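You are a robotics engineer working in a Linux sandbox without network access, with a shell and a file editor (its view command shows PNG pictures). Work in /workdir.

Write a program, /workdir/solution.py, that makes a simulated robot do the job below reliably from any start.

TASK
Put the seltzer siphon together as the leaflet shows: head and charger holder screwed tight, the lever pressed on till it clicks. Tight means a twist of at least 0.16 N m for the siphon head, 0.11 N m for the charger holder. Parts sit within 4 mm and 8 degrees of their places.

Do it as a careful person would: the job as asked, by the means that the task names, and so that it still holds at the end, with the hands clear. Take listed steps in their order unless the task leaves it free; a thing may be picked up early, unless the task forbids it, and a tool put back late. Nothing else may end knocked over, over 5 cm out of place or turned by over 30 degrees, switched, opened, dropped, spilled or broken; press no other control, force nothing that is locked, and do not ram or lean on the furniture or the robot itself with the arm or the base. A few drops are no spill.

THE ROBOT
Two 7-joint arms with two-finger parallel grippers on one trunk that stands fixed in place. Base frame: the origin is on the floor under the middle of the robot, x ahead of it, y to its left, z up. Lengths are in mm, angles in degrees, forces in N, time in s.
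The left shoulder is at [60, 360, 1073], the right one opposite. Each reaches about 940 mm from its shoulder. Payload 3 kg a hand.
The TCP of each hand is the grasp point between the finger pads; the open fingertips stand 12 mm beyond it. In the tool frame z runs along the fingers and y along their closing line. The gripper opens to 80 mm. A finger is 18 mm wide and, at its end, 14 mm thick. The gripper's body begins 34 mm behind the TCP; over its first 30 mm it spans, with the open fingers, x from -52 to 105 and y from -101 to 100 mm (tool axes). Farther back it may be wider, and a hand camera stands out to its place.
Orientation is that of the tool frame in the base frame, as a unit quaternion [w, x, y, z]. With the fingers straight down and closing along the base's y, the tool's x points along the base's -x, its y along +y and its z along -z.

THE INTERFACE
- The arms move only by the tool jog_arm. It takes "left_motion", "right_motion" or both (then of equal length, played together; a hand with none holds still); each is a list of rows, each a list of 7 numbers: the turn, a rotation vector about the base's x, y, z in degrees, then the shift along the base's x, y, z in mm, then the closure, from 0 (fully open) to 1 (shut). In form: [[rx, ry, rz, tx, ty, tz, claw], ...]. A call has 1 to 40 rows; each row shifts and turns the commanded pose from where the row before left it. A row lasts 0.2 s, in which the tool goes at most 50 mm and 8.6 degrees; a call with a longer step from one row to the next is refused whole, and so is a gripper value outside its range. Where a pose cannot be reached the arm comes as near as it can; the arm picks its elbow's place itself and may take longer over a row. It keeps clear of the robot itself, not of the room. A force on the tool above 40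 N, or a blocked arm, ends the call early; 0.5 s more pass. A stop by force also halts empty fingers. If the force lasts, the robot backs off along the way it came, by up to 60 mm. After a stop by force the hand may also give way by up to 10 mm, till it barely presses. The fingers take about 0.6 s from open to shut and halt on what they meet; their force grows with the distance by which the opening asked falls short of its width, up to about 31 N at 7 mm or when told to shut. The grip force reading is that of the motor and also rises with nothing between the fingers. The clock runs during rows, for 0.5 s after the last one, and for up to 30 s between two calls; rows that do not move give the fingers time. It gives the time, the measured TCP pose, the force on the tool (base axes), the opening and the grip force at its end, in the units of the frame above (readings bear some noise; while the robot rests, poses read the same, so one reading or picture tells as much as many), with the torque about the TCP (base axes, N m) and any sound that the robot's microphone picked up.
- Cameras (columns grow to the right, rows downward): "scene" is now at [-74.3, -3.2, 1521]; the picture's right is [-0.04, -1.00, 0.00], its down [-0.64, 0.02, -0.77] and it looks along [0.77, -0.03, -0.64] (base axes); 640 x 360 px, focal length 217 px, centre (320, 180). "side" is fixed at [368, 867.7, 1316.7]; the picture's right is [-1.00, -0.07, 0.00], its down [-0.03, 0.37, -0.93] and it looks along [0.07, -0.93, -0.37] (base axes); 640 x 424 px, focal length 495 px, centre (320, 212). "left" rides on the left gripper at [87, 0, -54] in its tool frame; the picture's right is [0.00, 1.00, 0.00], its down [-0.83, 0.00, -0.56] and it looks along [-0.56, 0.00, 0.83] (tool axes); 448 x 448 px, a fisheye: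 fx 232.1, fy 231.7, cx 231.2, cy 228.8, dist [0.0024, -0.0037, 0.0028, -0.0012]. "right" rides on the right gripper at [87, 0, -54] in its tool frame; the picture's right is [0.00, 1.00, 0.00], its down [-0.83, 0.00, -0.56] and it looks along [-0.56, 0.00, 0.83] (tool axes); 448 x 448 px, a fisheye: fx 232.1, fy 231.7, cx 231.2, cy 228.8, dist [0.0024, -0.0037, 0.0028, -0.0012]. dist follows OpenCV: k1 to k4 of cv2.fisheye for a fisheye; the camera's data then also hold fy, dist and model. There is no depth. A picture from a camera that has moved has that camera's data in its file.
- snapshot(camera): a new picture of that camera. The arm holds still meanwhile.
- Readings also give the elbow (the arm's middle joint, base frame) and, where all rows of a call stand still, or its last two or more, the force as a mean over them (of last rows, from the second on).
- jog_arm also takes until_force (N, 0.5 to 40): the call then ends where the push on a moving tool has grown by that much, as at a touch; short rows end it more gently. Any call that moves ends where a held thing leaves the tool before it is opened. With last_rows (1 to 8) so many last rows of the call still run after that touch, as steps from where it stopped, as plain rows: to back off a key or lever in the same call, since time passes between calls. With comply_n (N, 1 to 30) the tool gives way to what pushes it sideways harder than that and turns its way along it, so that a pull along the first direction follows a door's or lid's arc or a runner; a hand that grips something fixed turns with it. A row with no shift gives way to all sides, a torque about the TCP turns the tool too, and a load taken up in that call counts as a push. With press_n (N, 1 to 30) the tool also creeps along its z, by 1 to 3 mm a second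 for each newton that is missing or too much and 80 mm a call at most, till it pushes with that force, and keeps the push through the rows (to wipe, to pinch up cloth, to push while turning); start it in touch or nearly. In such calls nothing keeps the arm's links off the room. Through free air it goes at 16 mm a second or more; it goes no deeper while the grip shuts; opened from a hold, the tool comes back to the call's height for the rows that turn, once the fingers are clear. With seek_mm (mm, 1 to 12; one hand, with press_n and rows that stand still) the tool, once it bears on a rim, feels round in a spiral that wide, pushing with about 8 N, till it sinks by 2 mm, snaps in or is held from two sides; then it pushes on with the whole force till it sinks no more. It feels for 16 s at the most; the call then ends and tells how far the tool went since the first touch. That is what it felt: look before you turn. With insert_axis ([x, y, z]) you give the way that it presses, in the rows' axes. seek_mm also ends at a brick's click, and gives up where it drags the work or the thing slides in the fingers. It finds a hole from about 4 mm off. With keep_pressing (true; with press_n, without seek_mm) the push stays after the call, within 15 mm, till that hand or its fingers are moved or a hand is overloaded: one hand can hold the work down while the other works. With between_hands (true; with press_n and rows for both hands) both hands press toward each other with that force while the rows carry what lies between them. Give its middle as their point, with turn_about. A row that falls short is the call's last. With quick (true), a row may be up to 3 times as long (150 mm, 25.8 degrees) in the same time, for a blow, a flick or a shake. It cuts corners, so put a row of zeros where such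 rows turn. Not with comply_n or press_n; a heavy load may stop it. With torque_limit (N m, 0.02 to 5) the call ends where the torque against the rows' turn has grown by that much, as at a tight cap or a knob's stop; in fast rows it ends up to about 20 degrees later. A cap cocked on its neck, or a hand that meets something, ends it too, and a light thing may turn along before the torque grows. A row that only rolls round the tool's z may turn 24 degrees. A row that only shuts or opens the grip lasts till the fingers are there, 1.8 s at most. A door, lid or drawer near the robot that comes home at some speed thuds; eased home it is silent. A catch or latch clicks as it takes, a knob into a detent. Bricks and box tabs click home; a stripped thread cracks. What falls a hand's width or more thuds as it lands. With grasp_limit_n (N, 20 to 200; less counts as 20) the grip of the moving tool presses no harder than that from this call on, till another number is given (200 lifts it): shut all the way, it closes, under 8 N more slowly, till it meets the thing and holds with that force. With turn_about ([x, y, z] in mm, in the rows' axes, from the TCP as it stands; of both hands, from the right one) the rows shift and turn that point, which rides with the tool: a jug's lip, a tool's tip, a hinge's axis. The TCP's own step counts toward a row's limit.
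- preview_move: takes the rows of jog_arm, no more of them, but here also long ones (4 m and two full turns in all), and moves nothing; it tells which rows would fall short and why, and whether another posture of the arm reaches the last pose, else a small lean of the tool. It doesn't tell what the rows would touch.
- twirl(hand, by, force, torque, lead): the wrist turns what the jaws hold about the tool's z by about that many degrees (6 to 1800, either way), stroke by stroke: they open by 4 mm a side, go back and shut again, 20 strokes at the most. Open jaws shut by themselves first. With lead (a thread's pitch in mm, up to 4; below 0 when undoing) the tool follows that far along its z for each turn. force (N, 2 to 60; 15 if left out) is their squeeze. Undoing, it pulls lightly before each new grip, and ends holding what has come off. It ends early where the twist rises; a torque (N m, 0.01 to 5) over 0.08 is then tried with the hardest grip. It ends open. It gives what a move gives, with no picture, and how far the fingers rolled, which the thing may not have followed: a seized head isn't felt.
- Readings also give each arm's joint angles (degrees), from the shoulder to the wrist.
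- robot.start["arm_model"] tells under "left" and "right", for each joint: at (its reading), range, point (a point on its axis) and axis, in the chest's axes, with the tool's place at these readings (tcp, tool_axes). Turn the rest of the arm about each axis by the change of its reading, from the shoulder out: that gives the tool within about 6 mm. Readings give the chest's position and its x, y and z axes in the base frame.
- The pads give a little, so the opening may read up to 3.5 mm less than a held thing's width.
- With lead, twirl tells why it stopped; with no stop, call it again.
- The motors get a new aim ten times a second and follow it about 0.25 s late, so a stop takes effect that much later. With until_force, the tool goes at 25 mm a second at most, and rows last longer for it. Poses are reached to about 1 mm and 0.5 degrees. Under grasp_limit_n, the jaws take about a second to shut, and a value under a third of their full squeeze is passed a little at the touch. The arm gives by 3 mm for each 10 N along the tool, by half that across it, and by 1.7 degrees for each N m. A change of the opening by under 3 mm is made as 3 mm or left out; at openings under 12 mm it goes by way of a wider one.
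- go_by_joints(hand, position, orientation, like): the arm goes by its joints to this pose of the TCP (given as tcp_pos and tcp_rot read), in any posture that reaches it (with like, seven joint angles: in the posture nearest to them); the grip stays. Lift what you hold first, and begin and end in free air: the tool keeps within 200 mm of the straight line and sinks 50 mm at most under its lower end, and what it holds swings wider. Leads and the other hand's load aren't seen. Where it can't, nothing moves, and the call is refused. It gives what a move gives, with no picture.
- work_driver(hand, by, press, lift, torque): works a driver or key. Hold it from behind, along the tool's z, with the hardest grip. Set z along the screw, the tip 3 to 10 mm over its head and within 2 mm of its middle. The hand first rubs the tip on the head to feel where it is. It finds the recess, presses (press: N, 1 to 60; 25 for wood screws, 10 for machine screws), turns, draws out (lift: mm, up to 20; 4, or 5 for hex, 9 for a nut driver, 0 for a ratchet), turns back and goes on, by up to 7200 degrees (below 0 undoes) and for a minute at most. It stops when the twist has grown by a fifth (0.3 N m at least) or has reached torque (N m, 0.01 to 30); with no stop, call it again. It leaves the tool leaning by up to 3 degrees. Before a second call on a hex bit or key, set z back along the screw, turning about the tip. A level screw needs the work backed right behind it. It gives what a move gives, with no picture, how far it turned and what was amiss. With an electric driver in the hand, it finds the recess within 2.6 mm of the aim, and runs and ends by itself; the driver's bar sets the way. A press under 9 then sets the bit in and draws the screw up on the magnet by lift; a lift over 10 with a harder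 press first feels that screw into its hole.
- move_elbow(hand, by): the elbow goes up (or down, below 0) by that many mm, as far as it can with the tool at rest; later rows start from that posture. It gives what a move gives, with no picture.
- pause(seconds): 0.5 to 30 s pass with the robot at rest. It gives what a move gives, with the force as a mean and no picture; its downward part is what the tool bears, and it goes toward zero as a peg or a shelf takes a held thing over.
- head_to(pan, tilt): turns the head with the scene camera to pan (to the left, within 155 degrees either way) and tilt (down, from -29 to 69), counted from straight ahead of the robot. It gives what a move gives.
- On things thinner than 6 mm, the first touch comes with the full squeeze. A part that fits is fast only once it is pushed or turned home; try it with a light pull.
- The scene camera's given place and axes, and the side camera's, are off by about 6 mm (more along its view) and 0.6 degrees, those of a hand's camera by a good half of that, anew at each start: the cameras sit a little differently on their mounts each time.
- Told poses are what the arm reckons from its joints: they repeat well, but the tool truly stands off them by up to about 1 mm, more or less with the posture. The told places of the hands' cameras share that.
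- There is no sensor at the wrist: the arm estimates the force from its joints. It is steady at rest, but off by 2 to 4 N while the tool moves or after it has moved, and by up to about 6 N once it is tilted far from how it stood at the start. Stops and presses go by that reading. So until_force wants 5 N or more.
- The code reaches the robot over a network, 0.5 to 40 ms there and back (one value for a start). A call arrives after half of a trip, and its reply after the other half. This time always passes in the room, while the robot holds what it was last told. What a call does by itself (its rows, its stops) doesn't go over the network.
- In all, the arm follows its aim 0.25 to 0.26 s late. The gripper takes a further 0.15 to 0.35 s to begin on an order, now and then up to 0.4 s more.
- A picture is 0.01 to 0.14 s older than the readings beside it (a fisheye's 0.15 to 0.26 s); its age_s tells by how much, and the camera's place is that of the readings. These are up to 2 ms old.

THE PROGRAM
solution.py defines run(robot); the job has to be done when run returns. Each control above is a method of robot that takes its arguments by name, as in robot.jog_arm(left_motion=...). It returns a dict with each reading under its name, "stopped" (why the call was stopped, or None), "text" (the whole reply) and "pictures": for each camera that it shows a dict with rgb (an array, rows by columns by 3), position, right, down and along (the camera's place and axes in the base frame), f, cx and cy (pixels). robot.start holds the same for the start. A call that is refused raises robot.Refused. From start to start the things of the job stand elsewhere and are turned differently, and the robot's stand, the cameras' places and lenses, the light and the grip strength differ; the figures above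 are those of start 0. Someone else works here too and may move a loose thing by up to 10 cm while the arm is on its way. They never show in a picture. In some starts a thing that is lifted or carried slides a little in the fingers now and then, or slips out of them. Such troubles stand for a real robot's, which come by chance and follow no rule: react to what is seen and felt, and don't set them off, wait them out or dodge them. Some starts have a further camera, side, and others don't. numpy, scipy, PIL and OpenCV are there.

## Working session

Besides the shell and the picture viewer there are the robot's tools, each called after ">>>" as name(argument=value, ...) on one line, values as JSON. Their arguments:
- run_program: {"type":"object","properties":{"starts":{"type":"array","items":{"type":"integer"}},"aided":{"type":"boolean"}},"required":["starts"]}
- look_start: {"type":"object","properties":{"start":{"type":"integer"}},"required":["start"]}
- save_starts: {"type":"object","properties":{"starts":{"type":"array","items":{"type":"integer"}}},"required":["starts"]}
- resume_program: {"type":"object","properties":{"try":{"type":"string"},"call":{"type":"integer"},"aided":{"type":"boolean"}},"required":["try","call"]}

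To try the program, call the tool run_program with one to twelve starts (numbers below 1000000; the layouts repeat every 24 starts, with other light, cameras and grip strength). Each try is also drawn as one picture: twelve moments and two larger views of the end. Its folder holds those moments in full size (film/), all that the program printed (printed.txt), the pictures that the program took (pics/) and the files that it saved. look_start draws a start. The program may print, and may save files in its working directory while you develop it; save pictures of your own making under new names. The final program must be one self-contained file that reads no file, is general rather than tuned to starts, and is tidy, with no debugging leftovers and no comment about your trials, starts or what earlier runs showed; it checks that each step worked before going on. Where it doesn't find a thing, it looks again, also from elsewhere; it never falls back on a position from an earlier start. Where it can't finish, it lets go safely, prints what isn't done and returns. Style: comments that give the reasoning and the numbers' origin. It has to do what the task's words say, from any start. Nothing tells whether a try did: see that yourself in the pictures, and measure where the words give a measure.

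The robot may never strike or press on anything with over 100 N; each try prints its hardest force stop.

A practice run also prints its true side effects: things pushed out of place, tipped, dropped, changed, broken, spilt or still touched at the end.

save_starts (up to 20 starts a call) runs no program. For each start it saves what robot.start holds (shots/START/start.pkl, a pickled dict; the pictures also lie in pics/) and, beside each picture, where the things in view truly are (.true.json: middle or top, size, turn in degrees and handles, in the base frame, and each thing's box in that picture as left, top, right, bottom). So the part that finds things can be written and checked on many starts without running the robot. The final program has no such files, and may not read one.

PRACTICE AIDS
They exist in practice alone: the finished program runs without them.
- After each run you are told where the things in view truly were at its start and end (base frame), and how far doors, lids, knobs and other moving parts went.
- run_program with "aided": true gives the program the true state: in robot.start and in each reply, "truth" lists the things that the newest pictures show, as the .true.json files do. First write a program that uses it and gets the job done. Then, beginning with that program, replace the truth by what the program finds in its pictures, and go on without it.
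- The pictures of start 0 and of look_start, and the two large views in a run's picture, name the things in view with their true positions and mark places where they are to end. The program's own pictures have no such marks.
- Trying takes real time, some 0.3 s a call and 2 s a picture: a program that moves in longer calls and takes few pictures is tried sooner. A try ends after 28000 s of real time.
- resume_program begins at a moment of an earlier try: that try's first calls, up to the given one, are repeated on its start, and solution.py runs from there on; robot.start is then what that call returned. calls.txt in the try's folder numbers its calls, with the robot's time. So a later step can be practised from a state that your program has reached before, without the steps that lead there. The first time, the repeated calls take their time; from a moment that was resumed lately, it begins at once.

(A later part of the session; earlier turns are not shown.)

```bash
cd /workdir && wc -l src/* && cat src/a_base.py src/b_shapes.py
```

```text
   88 src/a_base.py
  170 src/b_shapes.py
  280 src/c_vision.py
  151 src/d_find.py
  308 src/e_arm.py
  180 src/f_bench.py
  646 src/g_job.py
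 1823 total
"""Puts the seltzer siphon together: sleeve, seal, riser tube, head, lever, charger, holder.

Every part has a small solid model. The hand cameras find the parts by colour, and the
outlines of the models are then fitted to the edges in the pictures. Grasps and ways are
chosen by playing them through on a model of the arms. One hand brings a part while the
other watches from the side; for screwing, the other hand holds the bottle.
Lengths are in mm and angles in degrees; a pose is a 4 x 4 matrix.
"""
import contextlib
import itertools
import math
import operator
from typing import NamedTuple

import cv2
import numpy as np
from scipy import ndimage
from scipy.spatial import KDTree
from scipy.spatial.distance import cdist
from scipy.spatial.transform import Rotation

HANDS = ("left", "right")
OTHER = {"left": "right", "right": "left"}
SIDE = {"left": 1, "right": -1}
SHOULDERS = {hand: np.array([60.0, 360.0 * SIDE[hand], 1073.0]) for hand in HANDS}
TABLE = 730.0  # height of the bench top
UP = np.array([0.0, 0.0, 1.0])


class Trouble(Exception):
    """A step did not work out; it may after a new look."""


# ---------------------------------------------------------------------------- poses

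def shift(x=0.0, y=0.0, z=0.0):
    pose = np.eye(4)
    pose[:3, 3] = x, y, z
    return pose


def turn(x=0.0, y=0.0, z=0.0):
    """The pose that turns by this rotation vector."""
    pose = np.eye(4)
    pose[:3, :3] = cv2.Rodrigues(np.radians([x, y, z]))[0]
    return pose


def inverse(pose):
    return np.linalg.inv(pose)


def carried(pose, points):
    """Points (or one point) of the pose's own frame, in the outer frame."""
    return np.asarray(points, float) @ pose[:3, :3].T + pose[:3, 3]


def wrapped(angle):
    return (angle + 180) % 360 - 180


def heading(vector):
    return math.degrees(math.atan2(vector[1], vector[0]))


def lean(pose):
    """How far the pose's z axis is off the vertical."""
    return math.degrees(math.acos(np.clip(pose[2, 2], -1, 1)))


def length(vectors):
    return np.linalg.norm(vectors, axis=-1)


def unit(vectors):
    return vectors / (length(vectors)[..., None] + 1e-12)


def turn_between(first, second):
    """The rotation vector, in base axes, that leads from one pose to another."""
    change = second[..., :3, :3] @ np.swapaxes(first[..., :3, :3], -1, -2)
    return Rotation.from_matrix(change).as_rotvec(degrees=True)


def tool_pose(point, yaw=0.0, tilt=0.0):
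    """Fingers down, then swung by tilt toward the heading yaw. The camera trails behind."""
    return shift(*point) @ turn(z=yaw) @ turn(y=180 - tilt)


# ---------------------------------------------------------------------------- shapes

GREY, BLACK, WHITE, BLUE, RED, BRASS, WOOD = range(7)


class Solid:
    """A polygon (counterclockwise) spun round z or, if a width is given, drawn out along y.

    It carries samples of its edges with the normals of the two faces that meet there. Seen
    from a camera, a sample is on the outline if only one of the two faces the camera.
    """
    FACETS = 48  # the outline of a round piece is then right to 0.2 % of its radius
    CELL = 0.25

    def __init__(self, stuff, polygon, pose=np.eye(4), width=None):
        self.stuff, self.pose, self.width = stuff, pose, width
        self.undo = inverse(pose)
        corners = np.array(polygon, float)
        self.low = corners.min(0) - 1
        cells = np.round((corners - self.low) / self.CELL).astype(np.int32)
        if width is None:
            cells[corners[:, 0] == 0, 0] = 0
        section = np.zeros(cells.max(0)[::-1] + 5, np.uint8)
        # Shrunk by half a millimetre, so that a ray that grazes the solid passes.
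        self.section = cv2.erode(cv2.fillPoly(section, [cells], 1), np.ones((5, 5))) > 0
        sides = np.roll(corners, -1, 0) - corners
        normals = unit(sides[:, ::-1] * [1, -1])
        rows = []
        for corner, side, after, before in zip(corners, sides, normals, np.roll(normals, 1, 0)):
            sharp = before @ side < 0 and before @ after < 0.8
            in_bore = width is None and min(before[0], after[0]) < -0.1
            along = corner + self.spread(length(side))[:, None] * side
            sampler = self.spun if width is None else self.drawn
            rows += sampler(corner, along, unit(side), before, after, (sharp, in_bore, 0))
        rows = np.vstack([np.hstack(np.broadcast_arrays(*row)) for row in rows]).reshape(-1, 5, 3)
        self.marks = rows[:, 4, :2] > 0
        self.samples = rows[:, :4] @ pose[:3, :3].T  # point, tangent and the two normals
        self.samples[:, 0] += pose[:3, 3]

    @staticmethod
    def spread(span):
        count = math.ceil(span / 2.5)
        return (np.arange(count) + 0.5) / count

    def spun(self, corner, along, tangent, before, after, marks):
        def ring(pair, count, phase=0.0):
            angle = (np.arange(count) + phase) * 2 * np.pi / count
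            return np.c_[pair[0] * np.cos(angle), pair[0] * np.sin(angle), np.full(count, pair[1])]

        n = self.FACETS
        rows = [(ring(point, n), ring(tangent, n), ring(after, n, -0.5), ring(after, n, 0.5), 0)
                for point in along if point[0] > 0]
        if corner[0] > 0:
            n = 4 * math.ceil(corner[0] * 0.8)
            rows.append((ring(corner, n), ring((1, 0), n, n / 4), ring(before, n), ring(after, n),
                         marks))
        return rows

    def drawn(self, corner, along, tangent, before, after, marks):
        def lifted(pairs, y=0.0):
            return np.insert(np.atleast_2d(pairs), 1, 0.0, axis=1) + np.outer(y, (0, 1, 0))

        across = (self.spread(self.width) - 0.5) * self.width
        rows = [(lifted(corner, across), (0, 1, 0), lifted(before), lifted(after), marks)]
        rows += [(lifted(point, across[1::2]), (0, 1, 0), lifted(after), lifted(after), 0)
                 for point in along[1::2]]
        return rows + [(lifted(along, end * self.width / 2), lifted(tangent), lifted(after),
                        (0, end, 0), 1) for end in (-1, 1)]

    def holds(self, points):
        x, y, z = carried(self.undo, points).T
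        flat = np.c_[np.hypot(x, y) if self.width is None else x, z]
        cell = np.clip(((flat - self.low) / self.CELL + 0.5).astype(int), 0,
                       np.array(self.section.shape[::-1]) - 1)
        inside = self.section[cell[:, 1], cell[:, 0]]
        return inside if self.width is None else inside & (abs(y) < self.width / 2 - 0.5)


class Shape:
    def __init__(self, *solids, trusted=None):
        self.solids = solids
        samples = np.concatenate([solid.samples for solid in solids])
        self.low, self.high = samples[:, 0].min(0), samples[:, 0].max(0)
        self.middle = (self.low + self.high) / 2
        mixed = np.random.default_rng(0).permutation(len(samples))  # any first few are then fair
        if trusted:
            mixed = mixed[trusted(samples[mixed, 0])]
        self.samples, self.points = samples[mixed], samples[mixed, 0]
        self.sharp, self.in_bore = np.concatenate([solid.marks for solid in solids])[mixed].T
        self.stuff = np.concatenate([[solid.stuff] * len(solid.marks) for solid in solids])[mixed]

    def hides(self, points, eye):
        """Which of the points have this shape between them and the eye (all in its frame)."""
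        rays = unit(eye - points) + 1e-9
        # Only the stretch of a ray inside the bounding box is walked, in steps of 1.2 mm.
        cuts = np.sort([(self.low - points) / rays, (self.high - points) / rays], axis=0)
        enter = np.maximum(cuts[0].max(1), 0)
        leave = np.minimum(cuts[1].min(1), length(eye - points))
        steps = np.arange(0.6, length(self.high - self.low), 1.2)
        ray, step = np.nonzero(steps < (leave - enter)[:, None])
        probes = points[ray] + rays[ray] * (enter[ray] + steps[step])[:, None]
        hidden = np.zeros(len(points), bool)
        for solid in self.solids if len(ray) else ():
            hidden[ray[solid.holds(probes)]] = True
        return hidden


def rod(radius, low, high, bore=0.0):
    return [(bore, low), (radius, low), (radius, high), (bore, high)]


# The sizes are measured on the parts. Each has its origin on its axis, at the end that
# points down in the finished siphon. The head has its spout along x and its socket along y;
# the lever's bar points along -x, so on the siphon both are turned alike, as in the leaflet.
SOCKET = 40.0
SHAPES = {
    "bottle": Shape(
        Solid(BLUE, [(0, 0), (31, 0), (31, 122.5), (29.7, 131.5), (27.2, 140), (17, 156), (0, 156)]),
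        Solid(GREY, rod(17, 156, 177.6, 14.3))),
    "sleeve": Shape(
        Solid(GREY, [(8.4, 0), (12.75, 0), (12.75, 55), (16.5, 55), (16.5, 59), (8.4, 59)])),
    "seal": Shape(Solid(RED, rod(16, 0, 5, 5.5))),
    "tube": Shape(
        Solid(GREY, [(0, 0), (4, 0), (4, 159.5), (13.6, 159.5), (13.6, 162), (5.9, 162),
                     (5.9, 177.6), (0, 177.6)])),
    "head": Shape(
        Solid(BLACK, rod(24, 1.3, 15, 18)),
        Solid(GREY, [(0, 15), (23.8, 15), (23, 37), (20.5, 45.8), (14, 53.6), (0, 53.6)]),
        Solid(BRASS, rod(3.4, 53.6, 63.5)),
        Solid(BRASS, [(0, 17.3), (11.9, 17.3), (11.9, 49.2), (10, 49.2), (10, 22), (0, 22)],
              shift(y=SOCKET)),
        Solid(GREY, rod(4.1, 20, 47), shift(z=37) @ turn(y=90)),
        Solid(GREY, rod(4.3, 0, 23.5), shift(46, 0, 37) @ turn(y=146))),
    "lever": Shape(
        Solid(BLACK, [(0, 0), (9.2, 0), (9.2, 14), (7.4, 17), (0, 17)]),
        Solid(BLACK, [(-51.8, 0), (-7, 0), (-7, 9.8), (-51.8, 9.8)], width=12)),
    "charger": Shape(
        Solid(BRASS, [(0, 0), (4.25, 0), (4.25, 8), (8.8, 17.5), (8.8, 57), (7, 61.5), (4, 64.2),
                      (0, 65)])),
    "holder": Shape(
        Solid(BLACK, [(13.4, 0), (15.6, 0), (15.6, 49), (11, 57), (0, 57), (0, 52), (13.4, 47)])),
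    "rack": Shape(Solid(WOOD, [(-85, 0), (85, 0), (85, 40), (-85, 40)], width=50)),
    "peg": Shape(Solid(WOOD, [(0, 0), (20, 0), (20, 6), (9, 6), (9, 20), (4, 20), (4, 27), (0, 27)])),
}
# A finger, with x outward from the face of its pad and z as in the tool frame. Only the
# outer part of the black pad has edges that show against any background.
FINGER = Shape(
    Solid(BLACK, [(0, -4.8), (9, -4.8), (9, 10), (0, 10)], width=18.4),
    Solid(GREY, [(9.2, 10), (9.2, -8), (17, -21), (17, -40), (25, -40), (25, -21), (14, -4),
                 (14, 10)], width=18),
    trusted=lambda points: abs(points[:, 0] - 6) < 3.1)
# The gripper's body, as far as it can get into a camera's way.
PALM = Shape(Solid(WHITE, [(-22, -105), (22, -105), (22, -33), (-22, -33)], width=204))


class Body:
    """A thing with a pose: in the base frame or, while a hand has it, in that tool's frame."""

    def __init__(self, shape, pose, hand=None):
        self.shape, self.pose, self.hand = shape, pose, hand

    @property
    def middle(self):
        return carried(self.pose, self.shape.middle)

    def covers(self, point):
        """Whether the point lies over or under the body, or within 8 mm of that."""
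        return length(carried(self.pose, self.shape.points)[:, :2] - point[:2]).min() < 8
```

```bash
cd /workdir && cat src/c_vision.py
```

```text
# ---------------------------------------------------------------------------- pictures

# Brightness, red against green and yellow against blue, from R, G and B.
TONES = np.array([[0.3, 0.59, 0.11], [1, -1, 0], [0.5, 0.5, -1]], np.float32)
# The way in which each stuff differs from what is usually around it, in those tones.
CONTRAST = np.array([[0, 0, 0], [-1, 0, 0], [1, 0, 0], [-0.2, -0.3, -0.9], [0, 1, 0.2],
                     [0, 0.3, 1], [0.2, 0.3, 1]], np.float32)


def ramp(value, low, high):
    return np.clip((value - low) / (high - low), 0, 1)


def likeness(tones, stuff):
    """How much colours (with the bench at brightness 1 and neutral) look like a stuff, 0 to 1."""
    light = tones[..., 0]
    red, yellow = tones[..., 1] / (light + 0.15), tones[..., 2] / (light + 0.15)
    plain = ramp(np.hypot(red, yellow), 0.4, 0.22)
    if stuff == BLUE:
        return ramp(-yellow, 0.25, 0.5)
    if stuff == RED:
        return ramp(red - 0.6 * np.maximum(yellow, 0), 0.15, 0.35)
    if stuff in (BRASS, WOOD):
        return ramp(yellow, 0.15, 0.35) * ramp(red - yellow, 0.1, -0.05)
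    if stuff == BLACK:
        return ramp(light, 0.9, 0.65) * plain
    return ramp(light, 0.8, 1.15) * plain if stuff == WHITE else plain


def read_at(image, pixels, outside=0.0):
    flat = pixels.reshape(-1, 2).astype(np.float32)
    padded = np.resize(flat, (len(flat) // 1024 + 1, 1024, 2))  # remap takes no long rows
    values = cv2.remap(image, padded, None, cv2.INTER_LINEAR, borderValue=outside)
    return values.reshape(-1, *image.shape[2:])[:len(flat)].reshape(
        pixels.shape[:-1] + image.shape[2:])


def camera_pose(data):
    pose = shift(*data["position"])
    pose[:3, :3] = Rotation.from_matrix(
        np.c_[data["right"], data["down"], data["along"]]).as_matrix()
    return pose


class Picture:
    """A hand camera's picture, with the poses that both tools had when it was taken."""

    def __init__(self, data, hand, mount, tools, openings):
        self.data, self.hand, self.mount, self.tools = data, hand, mount, tools
        self.fingers = {name: [Body(FINGER, turn(z=way) @ shift(x=openings[name] / 2), name)
                               for way in (90, -90)] for name in HANDS}
        self.grippers = [body for name in HANDS
                         for body in self.fingers[name] + [Body(PALM, np.eye(4), name)]]
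        rgb = np.asarray(data["rgb"], np.float32)
        # The bench is grey and fills most of its plane: it gives exposure and white balance.
        bench = np.mgrid[560:920:12, -600:500:12, TABLE:TABLE + 1].reshape(3, -1).T
        bench = bench[self.shows(bench, self.grippers)]
        grey = read_at(rgb, self.project(bench)) if len(bench) > 100 else rgb[100:350, 100:350]
        self.tones = rgb / np.maximum(np.median(grey.reshape(-1, 3), 0), 8) @ TONES.T
        self.slopes = {}

    @property
    def camera(self):
        return self.tools[self.hand].pose @ self.mount.pose

    def pose_of(self, body):
        return body.pose if body.hand is None else self.tools[body.hand].pose @ body.pose

    def project(self, points):
        data, local = self.data, carried(inverse(self.camera), points)
        off = np.hypot(local[..., 0], local[..., 1]) + 1e-9
        angle = np.arctan2(off, local[..., 2])
        bent = angle * np.polyval([*data["dist"][::-1], 1], np.minimum(angle, 1.3) ** 2)
        return (local[..., :2] * (bent / off)[..., None] * (data["f"], data["fy"])
                + (data["cx"], data["cy"]))

    def shows(self, points, bodies=()):
        """Which points lie inside the picture and are not hidden by one of the bodies."""
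        pixels = self.project(points)
        rows, columns = self.data["rgb"].shape[:2]
        seen = ((pixels > 4) & (pixels < (columns - 5, rows - 5))).all(1)
        # The fisheye's image circle ends 1.1 rad off its axis.
        seen &= length(pixels - (self.data["cx"], self.data["cy"])) < 1.06 * self.data["f"]
        for body in bodies:
            undo = inverse(self.pose_of(body))
            seen[seen] = ~body.shape.hides(carried(undo, points[seen]),
                                           carried(undo, self.camera[:3, 3]))
        return seen

    def clear(self, bodies=()):
        """An image that is 1 where the camera looks past the grippers and these bodies."""
        image = np.zeros(self.tones.shape[:2], np.float32)
        cv2.circle(image, (round(self.data["cx"]), round(self.data["cy"])),
                   round(1.06 * self.data["f"]), 1, -1)
        for body in [*self.grippers, *bodies]:
            for solid in body.shape.solids:
                points = carried(self.pose_of(body), solid.samples[::7, 0])
                pixels = self.project(points)[unit(points - self.camera[:3, 3])
                                              @ self.camera[:3, 2] > 0.1]
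                if len(pixels):
                    cv2.fillConvexPoly(image, cv2.convexHull(pixels.astype(np.int32)), 0)
        return cv2.erode(image, np.ones((7, 7)))

    def slope(self, blur):
        if blur not in self.slopes:
            soft = cv2.GaussianBlur(self.tones, (0, 0), blur)
            gain = 1.25 * math.hypot(blur, 1.0)  # so that a step gives about its own height
            self.slopes[blur] = [cv2.Sobel(soft, -1, 1 - way, way, ksize=1) * gain for way in (0, 1)]
        return self.slopes[blur]


class Outline:
    """The edges of a body that a picture should show."""

    def __init__(self, picture, body, others=(), most=400):
        self.picture, self.body = picture, body
        shape, pose = body.shape, picture.pose_of(body)
        sight = unit(carried(inverse(pose), picture.camera[:3, 3]) - shape.points)
        facing = np.einsum("nkj,nj->nk", shape.samples[:, 2:], sight)
        border = (facing[:, 0] * facing[:, 1] < 0) & ~shape.in_bore
        self.blockers = [*picture.grippers, body, *(other for other in others if other is not body)]
        self.face = np.flatnonzero((facing.min(1) > 0.45) & ~shape.sharp)
        chosen = np.flatnonzero(border | (shape.sharp & (facing.max(1) > 0)))[:most]
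        chosen = chosen[picture.shows(carried(pose, shape.points[chosen]), self.blockers)]
        self.points = carried(pose, shape.points[chosen])
        self.pixels = picture.project(self.points)
        # flow[n, j] is how far sample n moves in the picture for 1 mm along base axis j.
        self.flow = (picture.project(self.points[:, None] + 0.1 * np.eye(3))
                     - self.pixels[:, None]) * 10
        tangent, one, two = np.einsum("nkj,njp->knp", shape.samples[chosen, 1:] @ pose[:3, :3].T,
                                      self.flow)
        self.normal = unit(tangent[:, ::-1] * (1, -1))
        self.normal *= np.where((self.normal * (one + two)).sum(1) < 0, -1, 1)[:, None]
        self.border, self.stuff = border[chosen], shape.stuff[chosen]
        # Samples closer together than 2 px share their evidence; creases are less sure.
        self.weight = np.minimum(length(tangent) * 1.2, 1) * np.where(self.border, 1, 0.6)
        # An edge may be off by a pixel or, from close by, by most of a millimetre.
        away = length(self.points - picture.camera[:3, 3])
        self.doubt = np.maximum(0.8 * picture.data["f"] / away, 1)

    def strength(self, pixels, blur):
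        """How well the picture shows each sample's edge at pixels[..., n, :]."""
        across = sum(read_at(slope, pixels) * self.normal[:, way, None].astype(np.float32)
                     for way, slope in enumerate(self.picture.slope(blur)))
        any_step = length(across * np.float32([1, 0.7, 0.7]))
        right_step = np.maximum(-(across * CONTRAST[self.stuff]).sum(-1), 0)
        return np.where(self.border & (self.stuff != GREY),
                        np.minimum(any_step, 2 * right_step + 0.15 * any_step), any_step)

    def edges(self, reach):
        """The offsets (outward, in doubts) and clearness (0 to 1) of the edges near each sample."""
        offsets = np.arange(-reach - 0.5, reach + 0.6, 0.5)
        profile = self.strength(self.pixels + np.outer(offsets, self.doubt)[..., None] * self.normal, 0.7)
        before, peak, after = profile[:-2], profile[1:-1], profile[2:]
        is_peak = (peak > before) & (peak >= after)
        nudge = 0.25 * (after - before) / np.maximum(2 * peak - before - after, 1e-6)
        clearness = is_peak * peak ** 2 / (peak ** 2 + 0.1 ** 2 + (0.35 * peak.max(0)) ** 2)
        return offsets[1:-1, None] + nudge * is_peak, clearness

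    def colours(self):
        """The likeness of the body's visible faces to their stuffs, and those stuffs."""
        face = self.face[:150]
        points = carried(self.picture.pose_of(self.body), self.body.shape.points[face])
        seen = self.picture.shows(points, self.blockers)
        tones = read_at(self.picture.tones, self.picture.project(points[seen]))
        stuff = self.body.shape.stuff[face][seen]
        return np.choose(stuff, [likeness(tones, each) for each in range(7)]), stuff


class Play:
    """A way in which bodies may be off together: spreads along and about a pivot's axes."""

    def __init__(self, bodies, spread, pivot=None):
        self.bodies, self.spread = bodies, np.array(spread, float)
        self.pivot = Body(None, shift(*bodies[0].pose[:3, 3]) if pivot is None else pivot,
                          bodies[0].hand)
        self.first = [body.pose for body in bodies]

    def set(self, amounts):
        step = amounts * self.spread
        move = self.pivot.pose @ shift(*step[:3]) @ turn(*step[3:]) @ inverse(self.pivot.pose)
        for body, first in zip(self.bodies, self.first):
            body.pose = move @ first

    def flow(self, outline):
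        """How far each sample moves in its picture for one spread of each of the six ways."""
        picture, body = outline.picture, outline.body
        sign = (int(body in self.bodies or picture.tools.get(body.hand) in self.bodies)
                - int(picture.mount in self.bodies or picture.tools[picture.hand] in self.bodies))
        pivot = picture.pose_of(self.pivot)
        axes, arms = pivot[:3, :3].T, outline.points - pivot[:3, 3]
        moves = np.concatenate([np.broadcast_to(axes, (len(arms), 3, 3)),
                                np.radians(np.cross(axes, arms[:, None]))], 1)
        return sign * moves @ outline.flow * self.spread[:, None]


def fit(pictures, bodies, plays, others=(), reaches=(6, 3, 2)):
    """Moves things within their plays till the bodies' outlines lie on the pictures' edges.

    Each sample is drawn to the clear edges within reach (px), ever more to the nearest one.
    """
    amounts = np.zeros(6 * len(plays))
    for reach in reaches:
        outlines = [Outline(picture, body, [*bodies, *others])
                    for picture in pictures for body in bodies]
        outlines += [Outline(picture, finger) for picture in pictures
                     for finger in picture.fingers[picture.hand]
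                     if any(picture.mount in play.bodies for play in plays)]
        outlines = [outline for outline in outlines if len(outline.points)]
        if not outlines:
            return
        rates = np.vstack([np.hstack([np.einsum("nkp,np->nk", play.flow(outline), outline.normal)
                                      for play in plays]) / outline.doubt[:, None]
                           for outline in outlines])
        offsets, clearness = np.concatenate([outline.edges(reach) for outline in outlines], -1)
        weight = np.concatenate([outline.weight for outline in outlines])
        step = np.zeros_like(amounts)
        for width in np.geomspace(reach / 2, max(reach / 5, 0.6), 12):
            share = clearness * np.exp(-0.5 * ((offsets - rates @ step) / width) ** 2)
            total = share.sum(0) + 1e-9
            pull = rates.T * (weight * total / (total + 0.25))
            step = np.linalg.solve(pull @ rates + np.eye(len(step)),
                                   pull @ ((share * offsets).sum(0) / total) - amounts)
        amounts += step
        for play, own in zip(plays, amounts.reshape(-1, 6)):
            play.set(own)


def agreement(pictures, body, others=()):
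    """How well the pictures bear out the body's outline and its colours, from 0 to 1.

    The outline has to show on all sides: one long edge of something else is not enough.
    """
    found, due, likes, stuffs = np.zeros(6), np.zeros(6), [], []
    for picture in pictures:
        outline = Outline(picture, body, others)
        if len(outline.points):
            offsets, clearness = outline.edges(2)
            hit = (ramp(clearness, 0.15, 0.7) * ramp(abs(offsets), 1.8, 0.6)).max(0)
            weight = outline.weight * np.where(outline.border, 1, 0.2)
            outward = np.einsum("njp,np->jn", outline.flow, outline.normal)
            sector = np.floor(np.arctan2(outward[1], outward[0]) * 3 / np.pi).astype(int) % 6
            found += np.bincount(sector, weight * hit, 6)
            due += np.bincount(sector, weight, 6)
        like, stuff = outline.colours()
        likes, stuffs = np.r_[likes, like], np.r_[stuffs, stuff]
    if due.sum() < 8:
        return 0.0
    edges = np.average(np.sqrt(found / (due + 1e-9)), weights=np.sqrt(due)) ** 2
    shares = [likes[stuffs == each].mean() for each in set(stuffs) if (stuffs == each).sum() > 5]
    return edges * ramp(min(shares, default=0.0), 0.05, 0.5)


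# Agreements: parts get 0.5 to 0.95, shadows and other things up to about 0.4, bare bench 0.2.
STILL_THERE, FOUND, SURE = 0.33, 0.42, 0.78

# Evenly strewn points in a six-sided box (steps of square roots of primes never line up).
STREWN = (np.arange(4000)[:, None] * np.sqrt([2, 3, 5, 7, 11, 13]) + 0.5) % 1 * 2 - 1


def search(pictures, bodies, play, others=(), count=400):
    """Sets the play to the best of many tries within its spreads, and returns its score.

    This gets within reach of fit(). bodies(picture) lists what is looked for in a picture.
    """
    tries = STREWN[:count]
    scores, due = np.zeros(count), 5.0
    for picture in pictures:
        for body in bodies(picture):
            outline = Outline(picture, body, others, most=90)
            if len(outline.points):
                pixels = outline.pixels + np.tensordot(tries, play.flow(outline), (1, 1))
                strength = outline.strength(pixels, 1.5)
                weight = outline.weight * np.where(outline.border, 1, 0.5)
                scores += strength / (strength + 0.25) @ weight
                due += weight.sum()
    play.set(tries[scores.argmax()])
    return scores.max() / due
```

```bash
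cd /workdir && cat src/e_arm.py
```

```text
# ---------------------------------------------------------------------------- arms

def spots_of(poses, hand):
    """Tool poses as x, y, z, yaw and two swings. Ways are straight lines in these numbers.

    The last joint spans 328 degrees. The yaw is counted from the middle of that span, which
    turns with the arm, so that no way leads across the gap.
    """
    poses = np.reshape(poses, (-1, 4, 4))
    turned = Rotation.from_matrix((poses @ turn(y=180))[:, :3, :3])
    _, _, z, w = turned.as_quat().T
    reach = poses[:, :3, 3] - SHOULDERS[hand]
    middle = np.degrees(np.arctan2(reach[:, 1], reach[:, 0])) - 45 * SIDE[hand]
    yaw = middle + wrapped(np.degrees(2 * np.arctan2(z, w)) - middle)
    swing = (Rotation.from_rotvec(-yaw[:, None] * UP, True) * turned).as_rotvec(True)
    return np.c_[poses[:, :3, 3], yaw, swing[:, :2]]


def poses_at(spots):
    flat = np.reshape(spots, (-1, 6))
    poses = np.tile(np.eye(4), (len(flat), 1, 1))
    poses[:, :3, 3] = flat[:, :3]
    poses[:, :3, :3] = (Rotation.from_rotvec(flat[:, 3:4] * UP, True)
                        * Rotation.from_rotvec(flat[:, [4, 5, 3]] * (1, 1, 0), True)).as_matrix()
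    return (poses @ turn(y=180)).reshape(*np.shape(spots)[:-1], 4, 4)


def way_through(spots, step=40.0, swing=7.5):
    """The tool's pose after each row of a move through the spots, at step mm a row."""
    rows = []
    for first, second in zip(spots, spots[1:]):
        change = second - first
        count = max(length(change[:3]) / step, length(change[3:]) / swing, 1)
        rows += list(np.linspace(first, second, math.ceil(count) + 1)[1:])
    return poses_at(np.array(rows))


def hand_balls(opening):
    """Balls (x, y, z, radius in the tool frame) that fill fingers, gripper, camera and wrist."""
    fingers = [(x, side * (opening / 2 + y), z, radius) for side in (1, -1)
               for x, y, z, radius in ((3, 7, 5, 7), (-3, 7, 5, 7), (0, 9, -4, 8.5),
                                       (0, 14, -14, 8.5), (0, 17, -25, 10))]
    body = [(0, y, z, 22.5) for y in range(-80, 81, 16) for z in (-55, -80)]
    rest = [(-39, 0, -61, 19), (90, 0, -66, 23), (55, 0, -75, 12), (0, 0, -100, 40),
            (0, 0, -140, 48), (0, 0, -190, 52), (0, 0, -240, 52), (-50, 50, -130, 27),
            (-50, -50, -130, 27)]
    return np.array(fingers + body + rest, float)


def placed_balls(poses, balls):
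    centres = np.einsum("...ij,bj->...bi", poses[..., :3, :3], balls[:, :3])
    centres += poses[..., None, :3, 3]
    return np.concatenate([centres, np.broadcast_to(balls[:, 3:], centres[..., :1].shape)], -1)


class Arm:
    """Plays moves through on the arm's model, many at a time."""

    def __init__(self, hand, model, chest):
        self.hand, self.zero = hand, np.array(model["at"], float)
        self.limits = np.array(model["range"], float)
        self.limits[3, 0] = 36  # the elbow is straight at 27 degrees
        self.points = carried(chest, model["point"])
        self.axes = unit(np.array(model["axis"]) @ chest[:3, :3].T)
        self.tool = shift(*model["tcp"])
        self.tool[:3, :3] = np.transpose(model["tool_axes"])
        self.tool = chest @ self.tool
        self.twists = np.zeros((7, 4, 4))
        self.twists[:, :3, :3] = np.cross(np.eye(3), self.axes[:, None])
        self.twists[:, :3, 3] = np.cross(self.points, self.axes)
        # The forearm runs back from the wrist, which is wider along its own hinge.
        along = self.axes[4] * np.sign(self.axes[4] @ (self.points[4] - self.points[3]))
        self.forearm = np.array([
            [*(self.points[4] - back * along + aside * self.axes[5]), radius]
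            for back, aside, radius in [(back, 0, 58) for back in range(0, 400, 55)]
            + [(back, aside, 42) for back in (0, 55, 110, 165) for aside in (-75, 75)]])
        self.home = tool_pose((500, 400 * SIDE[hand], 1090))
        self.home_joints = self.reach(self.home[None], self.zero, self.tool)[0][0]

    def links(self, joints):
        angles = np.radians(joints - self.zero)[..., None, None]
        steps = (np.eye(4) + np.sin(angles) * self.twists
                 + (1 - np.cos(angles)) * (self.twists @ self.twists))
        return np.stack(list(itertools.accumulate(np.moveaxis(steps, -3, 0), np.matmul)), -3)

    def follow(self, joints, ways):
        """The joints along ways[row, n], and the strain on each way (inf: it can't be gone).

        The robot takes the smallest joint motion that does a row, and so does this.
        """
        joints = np.tile(joints, (ways.shape[1], 1))
        track, lost = [], np.zeros(len(joints), bool)
        for row, goals in enumerate([*ways, ways[-1], ways[-1], ways[-1]]):
            links = self.links(joints)
            tools = links[:, 6] @ self.tool
            axes = np.einsum("nkij,kj->nki", links[..., :3, :3], self.axes)
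            pivots = np.einsum("nkij,kj->nki", links[..., :3, :3], self.points) + links[..., :3, 3]
            rates = np.concatenate([np.cross(axes, tools[:, None, :3, 3] - pivots) / 300, axes], 2)
            miss = np.c_[(goals - tools)[:, :3, 3] / 300, np.radians(turn_between(tools, goals))]
            solved = np.linalg.solve(rates.transpose(0, 2, 1) @ rates + 1e-3 * np.eye(6),
                                     miss[..., None])
            joints = joints + np.degrees(rates @ solved)[..., 0]
            lost |= length(miss) > (0.01 if row > len(ways) + 1 else 0.6)
            track.append(joints)
        track = np.array(track)
        leeway = np.minimum(track - self.limits[:, 0], self.limits[:, 1] - track).min(0)
        strain = (np.maximum(25 - leeway, 0) ** 2).sum(1) / 200
        return track, np.where(lost | (leeway.min(1) < 3), np.inf, strain)

    def reach(self, goals, joints=None, tool=None):
        """The joints at each of the goals and the strain, coming straight from home."""
        first = spots_of(self.home if tool is None else tool, self.hand)
        ways = poses_at(np.linspace(first, spots_of(goals, self.hand), 16)[1:])
        track, strain = self.follow(self.home_joints if joints is None else joints, ways)
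        return track[-1], strain

    def balls(self, joints, tools, opening):
        return np.concatenate([placed_balls(tools, hand_balls(opening)),
                               placed_balls(self.links(joints)[..., 4, :, :], self.forearm)], -2)


def gaps(balls, points):
    """The least room between each set of balls[n, :] and the points, up to 40 mm."""
    room = np.full(balls.shape[:-1], 40.0)
    if len(points):
        reach = balls[..., 3:] + 40
        near = ((balls[..., :3] > points.min(0) - reach)
                & (balls[..., :3] < points.max(0) + reach)).all(-1)
        distance = KDTree(points).query(balls[near][:, :3], distance_upper_bound=100)[0]
        room[near] = np.minimum(distance - balls[near][:, 3], 40)
    return room.min(-1)


def crowding(room):
    """The cost of passing this close: none from 25 mm on, forbidden under 4 mm."""
    return np.where(room < 4, np.inf, (np.maximum(25 - room, 0) / 10) ** 2)


def jostling(balls, theirs):
    """The cost of each set of balls[n, :] beside those of the other arm.

    The robot itself won't let its thick links come within 25 mm of the other arm.
    """
    def radii(some):
        return np.where(some[..., 3] > 41, some[..., 3] + 22, some[..., 3] + 2)

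    apart = cdist(balls[..., :3].reshape(-1, 3), theirs[:, :3]) - radii(theirs)
    return crowding((apart.min(1).reshape(balls.shape[:2]) - radii(balls)).min(1))


def cloud(bodies):
    return np.vstack([np.empty((0, 3))]
                     + [carried(body.pose, body.shape.points[:900]) for body in bodies])


class Rig:
    """The robot, what it knows of the bench, and moves that keep clear of all that."""

    def __init__(self, robot):
        self.robot, self.now = robot, robot.start
        chest = shift(*self.now["chest position"])
        chest[:3, :3] = np.transpose(self.now["chest axes"])
        self.arms = {hand: Arm(hand, self.now["arm_model"][hand], chest) for hand in HANDS}
        self.closure = {hand: 0.0 for hand in HANDS}
        self.told_mounts = {hand: inverse(self.pose(hand)) @ camera_pose(self.now["pictures"][hand])
                            for hand in HANDS}
        self.mounts = {hand: Body(None, self.told_mounts[hand], hand) for hand in HANDS}
        self.things, self.strangers, self.heard = {}, np.empty((0, 3)), ""

    def pose(self, hand):
        pose = shift(*self.now[hand + "_tcp_pos"])
        pose[:3, :3] = Rotation.from_quat(np.roll(self.now[hand + "_tcp_rot"], -1)).as_matrix()
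        return pose

    def joints(self, hand):
        return np.array(self.now[hand + "_joint angles"], float)

    def opening(self, hand):
        return self.now[hand + "_opening"]

    def short_of(self, hand, goal):
        return length((self.pose(hand) - goal)[:3, 3])

    def held(self, hand):
        return [body for body in self.things.values() if body.hand == hand]

    def standing(self, *apart):
        return [body for body in self.things.values() if body.hand is None and body not in apart]

    def look(self, *hands):
        """A picture from each of these hands. They share the bodies that stand for the tools."""
        tools = {hand: Body(None, self.pose(hand)) for hand in HANDS}
        shots = {hand: self.robot.snapshot(camera=hand)["pictures"][hand] for hand in hands}
        for hand in hands:  # a camera's pose is told with more digits than the tool's
            tools[hand].pose = camera_pose(shots[hand]) @ inverse(self.told_mounts[hand])
        openings = {hand: self.opening(hand) for hand in HANDS}
        return [Picture(shots[hand], hand, self.mounts[hand], tools, openings) for hand in hands]

    def jog(self, hand, way, rest=0, **options):
        """Goes through the poses, one a row, then rests for some rows. Returns why it stopped."""
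        poses = np.array([self.pose(hand), *way])
        rows = np.zeros((len(way) + rest, 7))
        if len(way):
            rows[:len(way), :6] = np.c_[turn_between(poses[:-1], poses[1:]),
                                        np.diff(poses[:, :3, 3], axis=0)]
        rows[:, 6] = self.closure[hand]
        for first in range(0, len(rows), 40):
            self.now = self.robot.jog_arm(**{hand + "_motion": rows[first:first + 40].tolist()},
                                          **options)
            self.heard += str(self.now.get("heard") or "")
            if self.now["stopped"]:
                break
        return self.now["stopped"]

    def slide(self, hand, goal, step=15.0, swing=7.5, **options):
        """Straight to the goal. 15 mm a row keeps a chance knock under about 50 N."""
        way = way_through(spots_of([self.pose(hand), goal], hand), step, swing)
        return self.jog(hand, way, **options)

    def rise(self, hand, by, step=15.0, **options):
        return self.slide(hand, shift(z=by) @ self.pose(hand), step, **options)

    def grip(self, hand, opening):
        self.closure[hand] = 1 - min(opening, 80) / 80
        self.jog(hand, [], rest=3)

    def cost(self, hand, joints, tools, opening, aim=(), load=()):
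        """How crowded the arm is in each of these states. It may come 8 mm closer to its aim."""
        balls = self.arms[hand].balls(joints, tools, opening)
        room = (balls[..., 2] - balls[..., 3]).min(-1) - TABLE
        cost = np.where(room < 1, np.inf, 0.0) + crowding(gaps(balls, cloud(aim)) * 2 + 8) / 2
        cost += crowding((balls[:, 10:, 2] - balls[:, 10:, 3]).min(-1) - TABLE) / 2
        for body in load:
            points = carried(body.pose, body.shape.points[:120])
            balls = np.hstack([balls, placed_balls(tools, np.c_[points, np.zeros(len(points))])])
        cost += crowding(gaps(balls, cloud(self.standing(*aim))))
        # Strange things are known only roughly and taken too large, so they forbid nothing.
        cost += (np.clip(20 - gaps(balls, self.strangers), 0, 40) / 12) ** 2
        other = OTHER[hand]
        return cost + jostling(balls, self.arms[other].balls(self.joints(other), self.pose(other),
                                                             self.opening(other)))

    def rate(self, hand, tools, opening, aim=(), back=(0, 0, 0)):
        """The cost of having the tool at each of these poses, and drawn back from there."""
        total = np.zeros(len(tools))
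        for share in (0, 1) if np.any(back) else (0,):
            alive = np.flatnonzero(np.isfinite(total))
            poses = np.array(tools)
            poses[:, :3, 3] += share * np.asarray(back)
            if len(alive):
                joints, cost = self.arms[hand].reach(poses[alive])
                fine = np.isfinite(cost)
                if fine.any():
                    cost[fine] += self.cost(hand, joints[fine], poses[alive][fine], opening, aim)
                total[alive] = np.maximum(total[alive], cost)
        return total

    def ways(self, hand, goal):
        """Ways to the goal: straight, round a side or over the top; the shortest first."""
        first, last = spots_of([self.pose(hand), goal], hand)
        aside = np.r_[unit(np.cross(last[:3] - first[:3], UP)), 0, 0, 0]
        routes = [[first, last]] + [[first, (first + last) / 2 + by * aside, last]
                                    for by in (-140, -70, 70, 140)]
        for lift, inward, swing in itertools.product(range(0, 330, 45), (0, 0.12), (1, 0.4)):
            corners = np.array([first, last]) * [1, 1, 1, 1, swing, swing]
            corners[:, :3] += inward * (SHOULDERS[hand] - corners[:, :3])
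            corners[:, 2] = max(first[2], last[2]) + lift
            if corners[0, 2] < 1220 or not lift:
                routes.append([first, *corners, last])
        return sorted((way_through(route) for route in routes), key=len)

    def travel(self, hand, goal, aim=(), rest=0):
        """To the goal through free air."""
        arm, best, least = self.arms[hand], None, np.inf
        for way in self.ways(hand, goal):
            if len(way) / 12 > least:
                break
            fine = way_through(spots_of([self.pose(hand), *way], hand), 21, 5)
            track, strain = arm.follow(self.joints(hand), fine[:, None])
            cost = strain[0] + len(way) / 12
            if cost < least:
                crowded = self.cost(hand, track[:len(fine), 0], fine,
                                    max(self.opening(hand), 80 * (1 - self.closure[hand])),
                                    aim, self.held(hand))
                cost += crowded.max() - min(max(crowded[0], crowded[-1]), 9)
            if cost < least:
                best, least = way, cost
        if best is None:
            raise Trouble(f"no free way for the {hand} hand")
        stopped = self.jog(hand, best, rest)
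        if stopped or self.short_of(hand, goal) > 6:
            raise Trouble(f"the {hand} hand didn't arrive: {stopped or 'it fell short'}")

    def park(self, hand):
        arm = self.arms[hand]
        if abs(self.pose(hand) - arm.home).max() > 5:
            self.travel(hand, arm.home)
        # The elbow wanders from move to move, and the plans start from the home posture.
        if abs(self.joints(hand) - arm.home_joints).max() > 20 and not self.held(hand):
            self.now = self.robot.go_by_joints(
                hand=hand, position=arm.home[:3, 3].tolist(), orientation=[0, 0, 1, 0],
                like=arm.home_joints.tolist())

    def park_both(self):
        """The hand that is nearer its home goes first, which makes way for the other."""
        for hand in sorted(HANDS, key=lambda each: self.short_of(each, self.arms[each].home)):
            self.park(hand)
```

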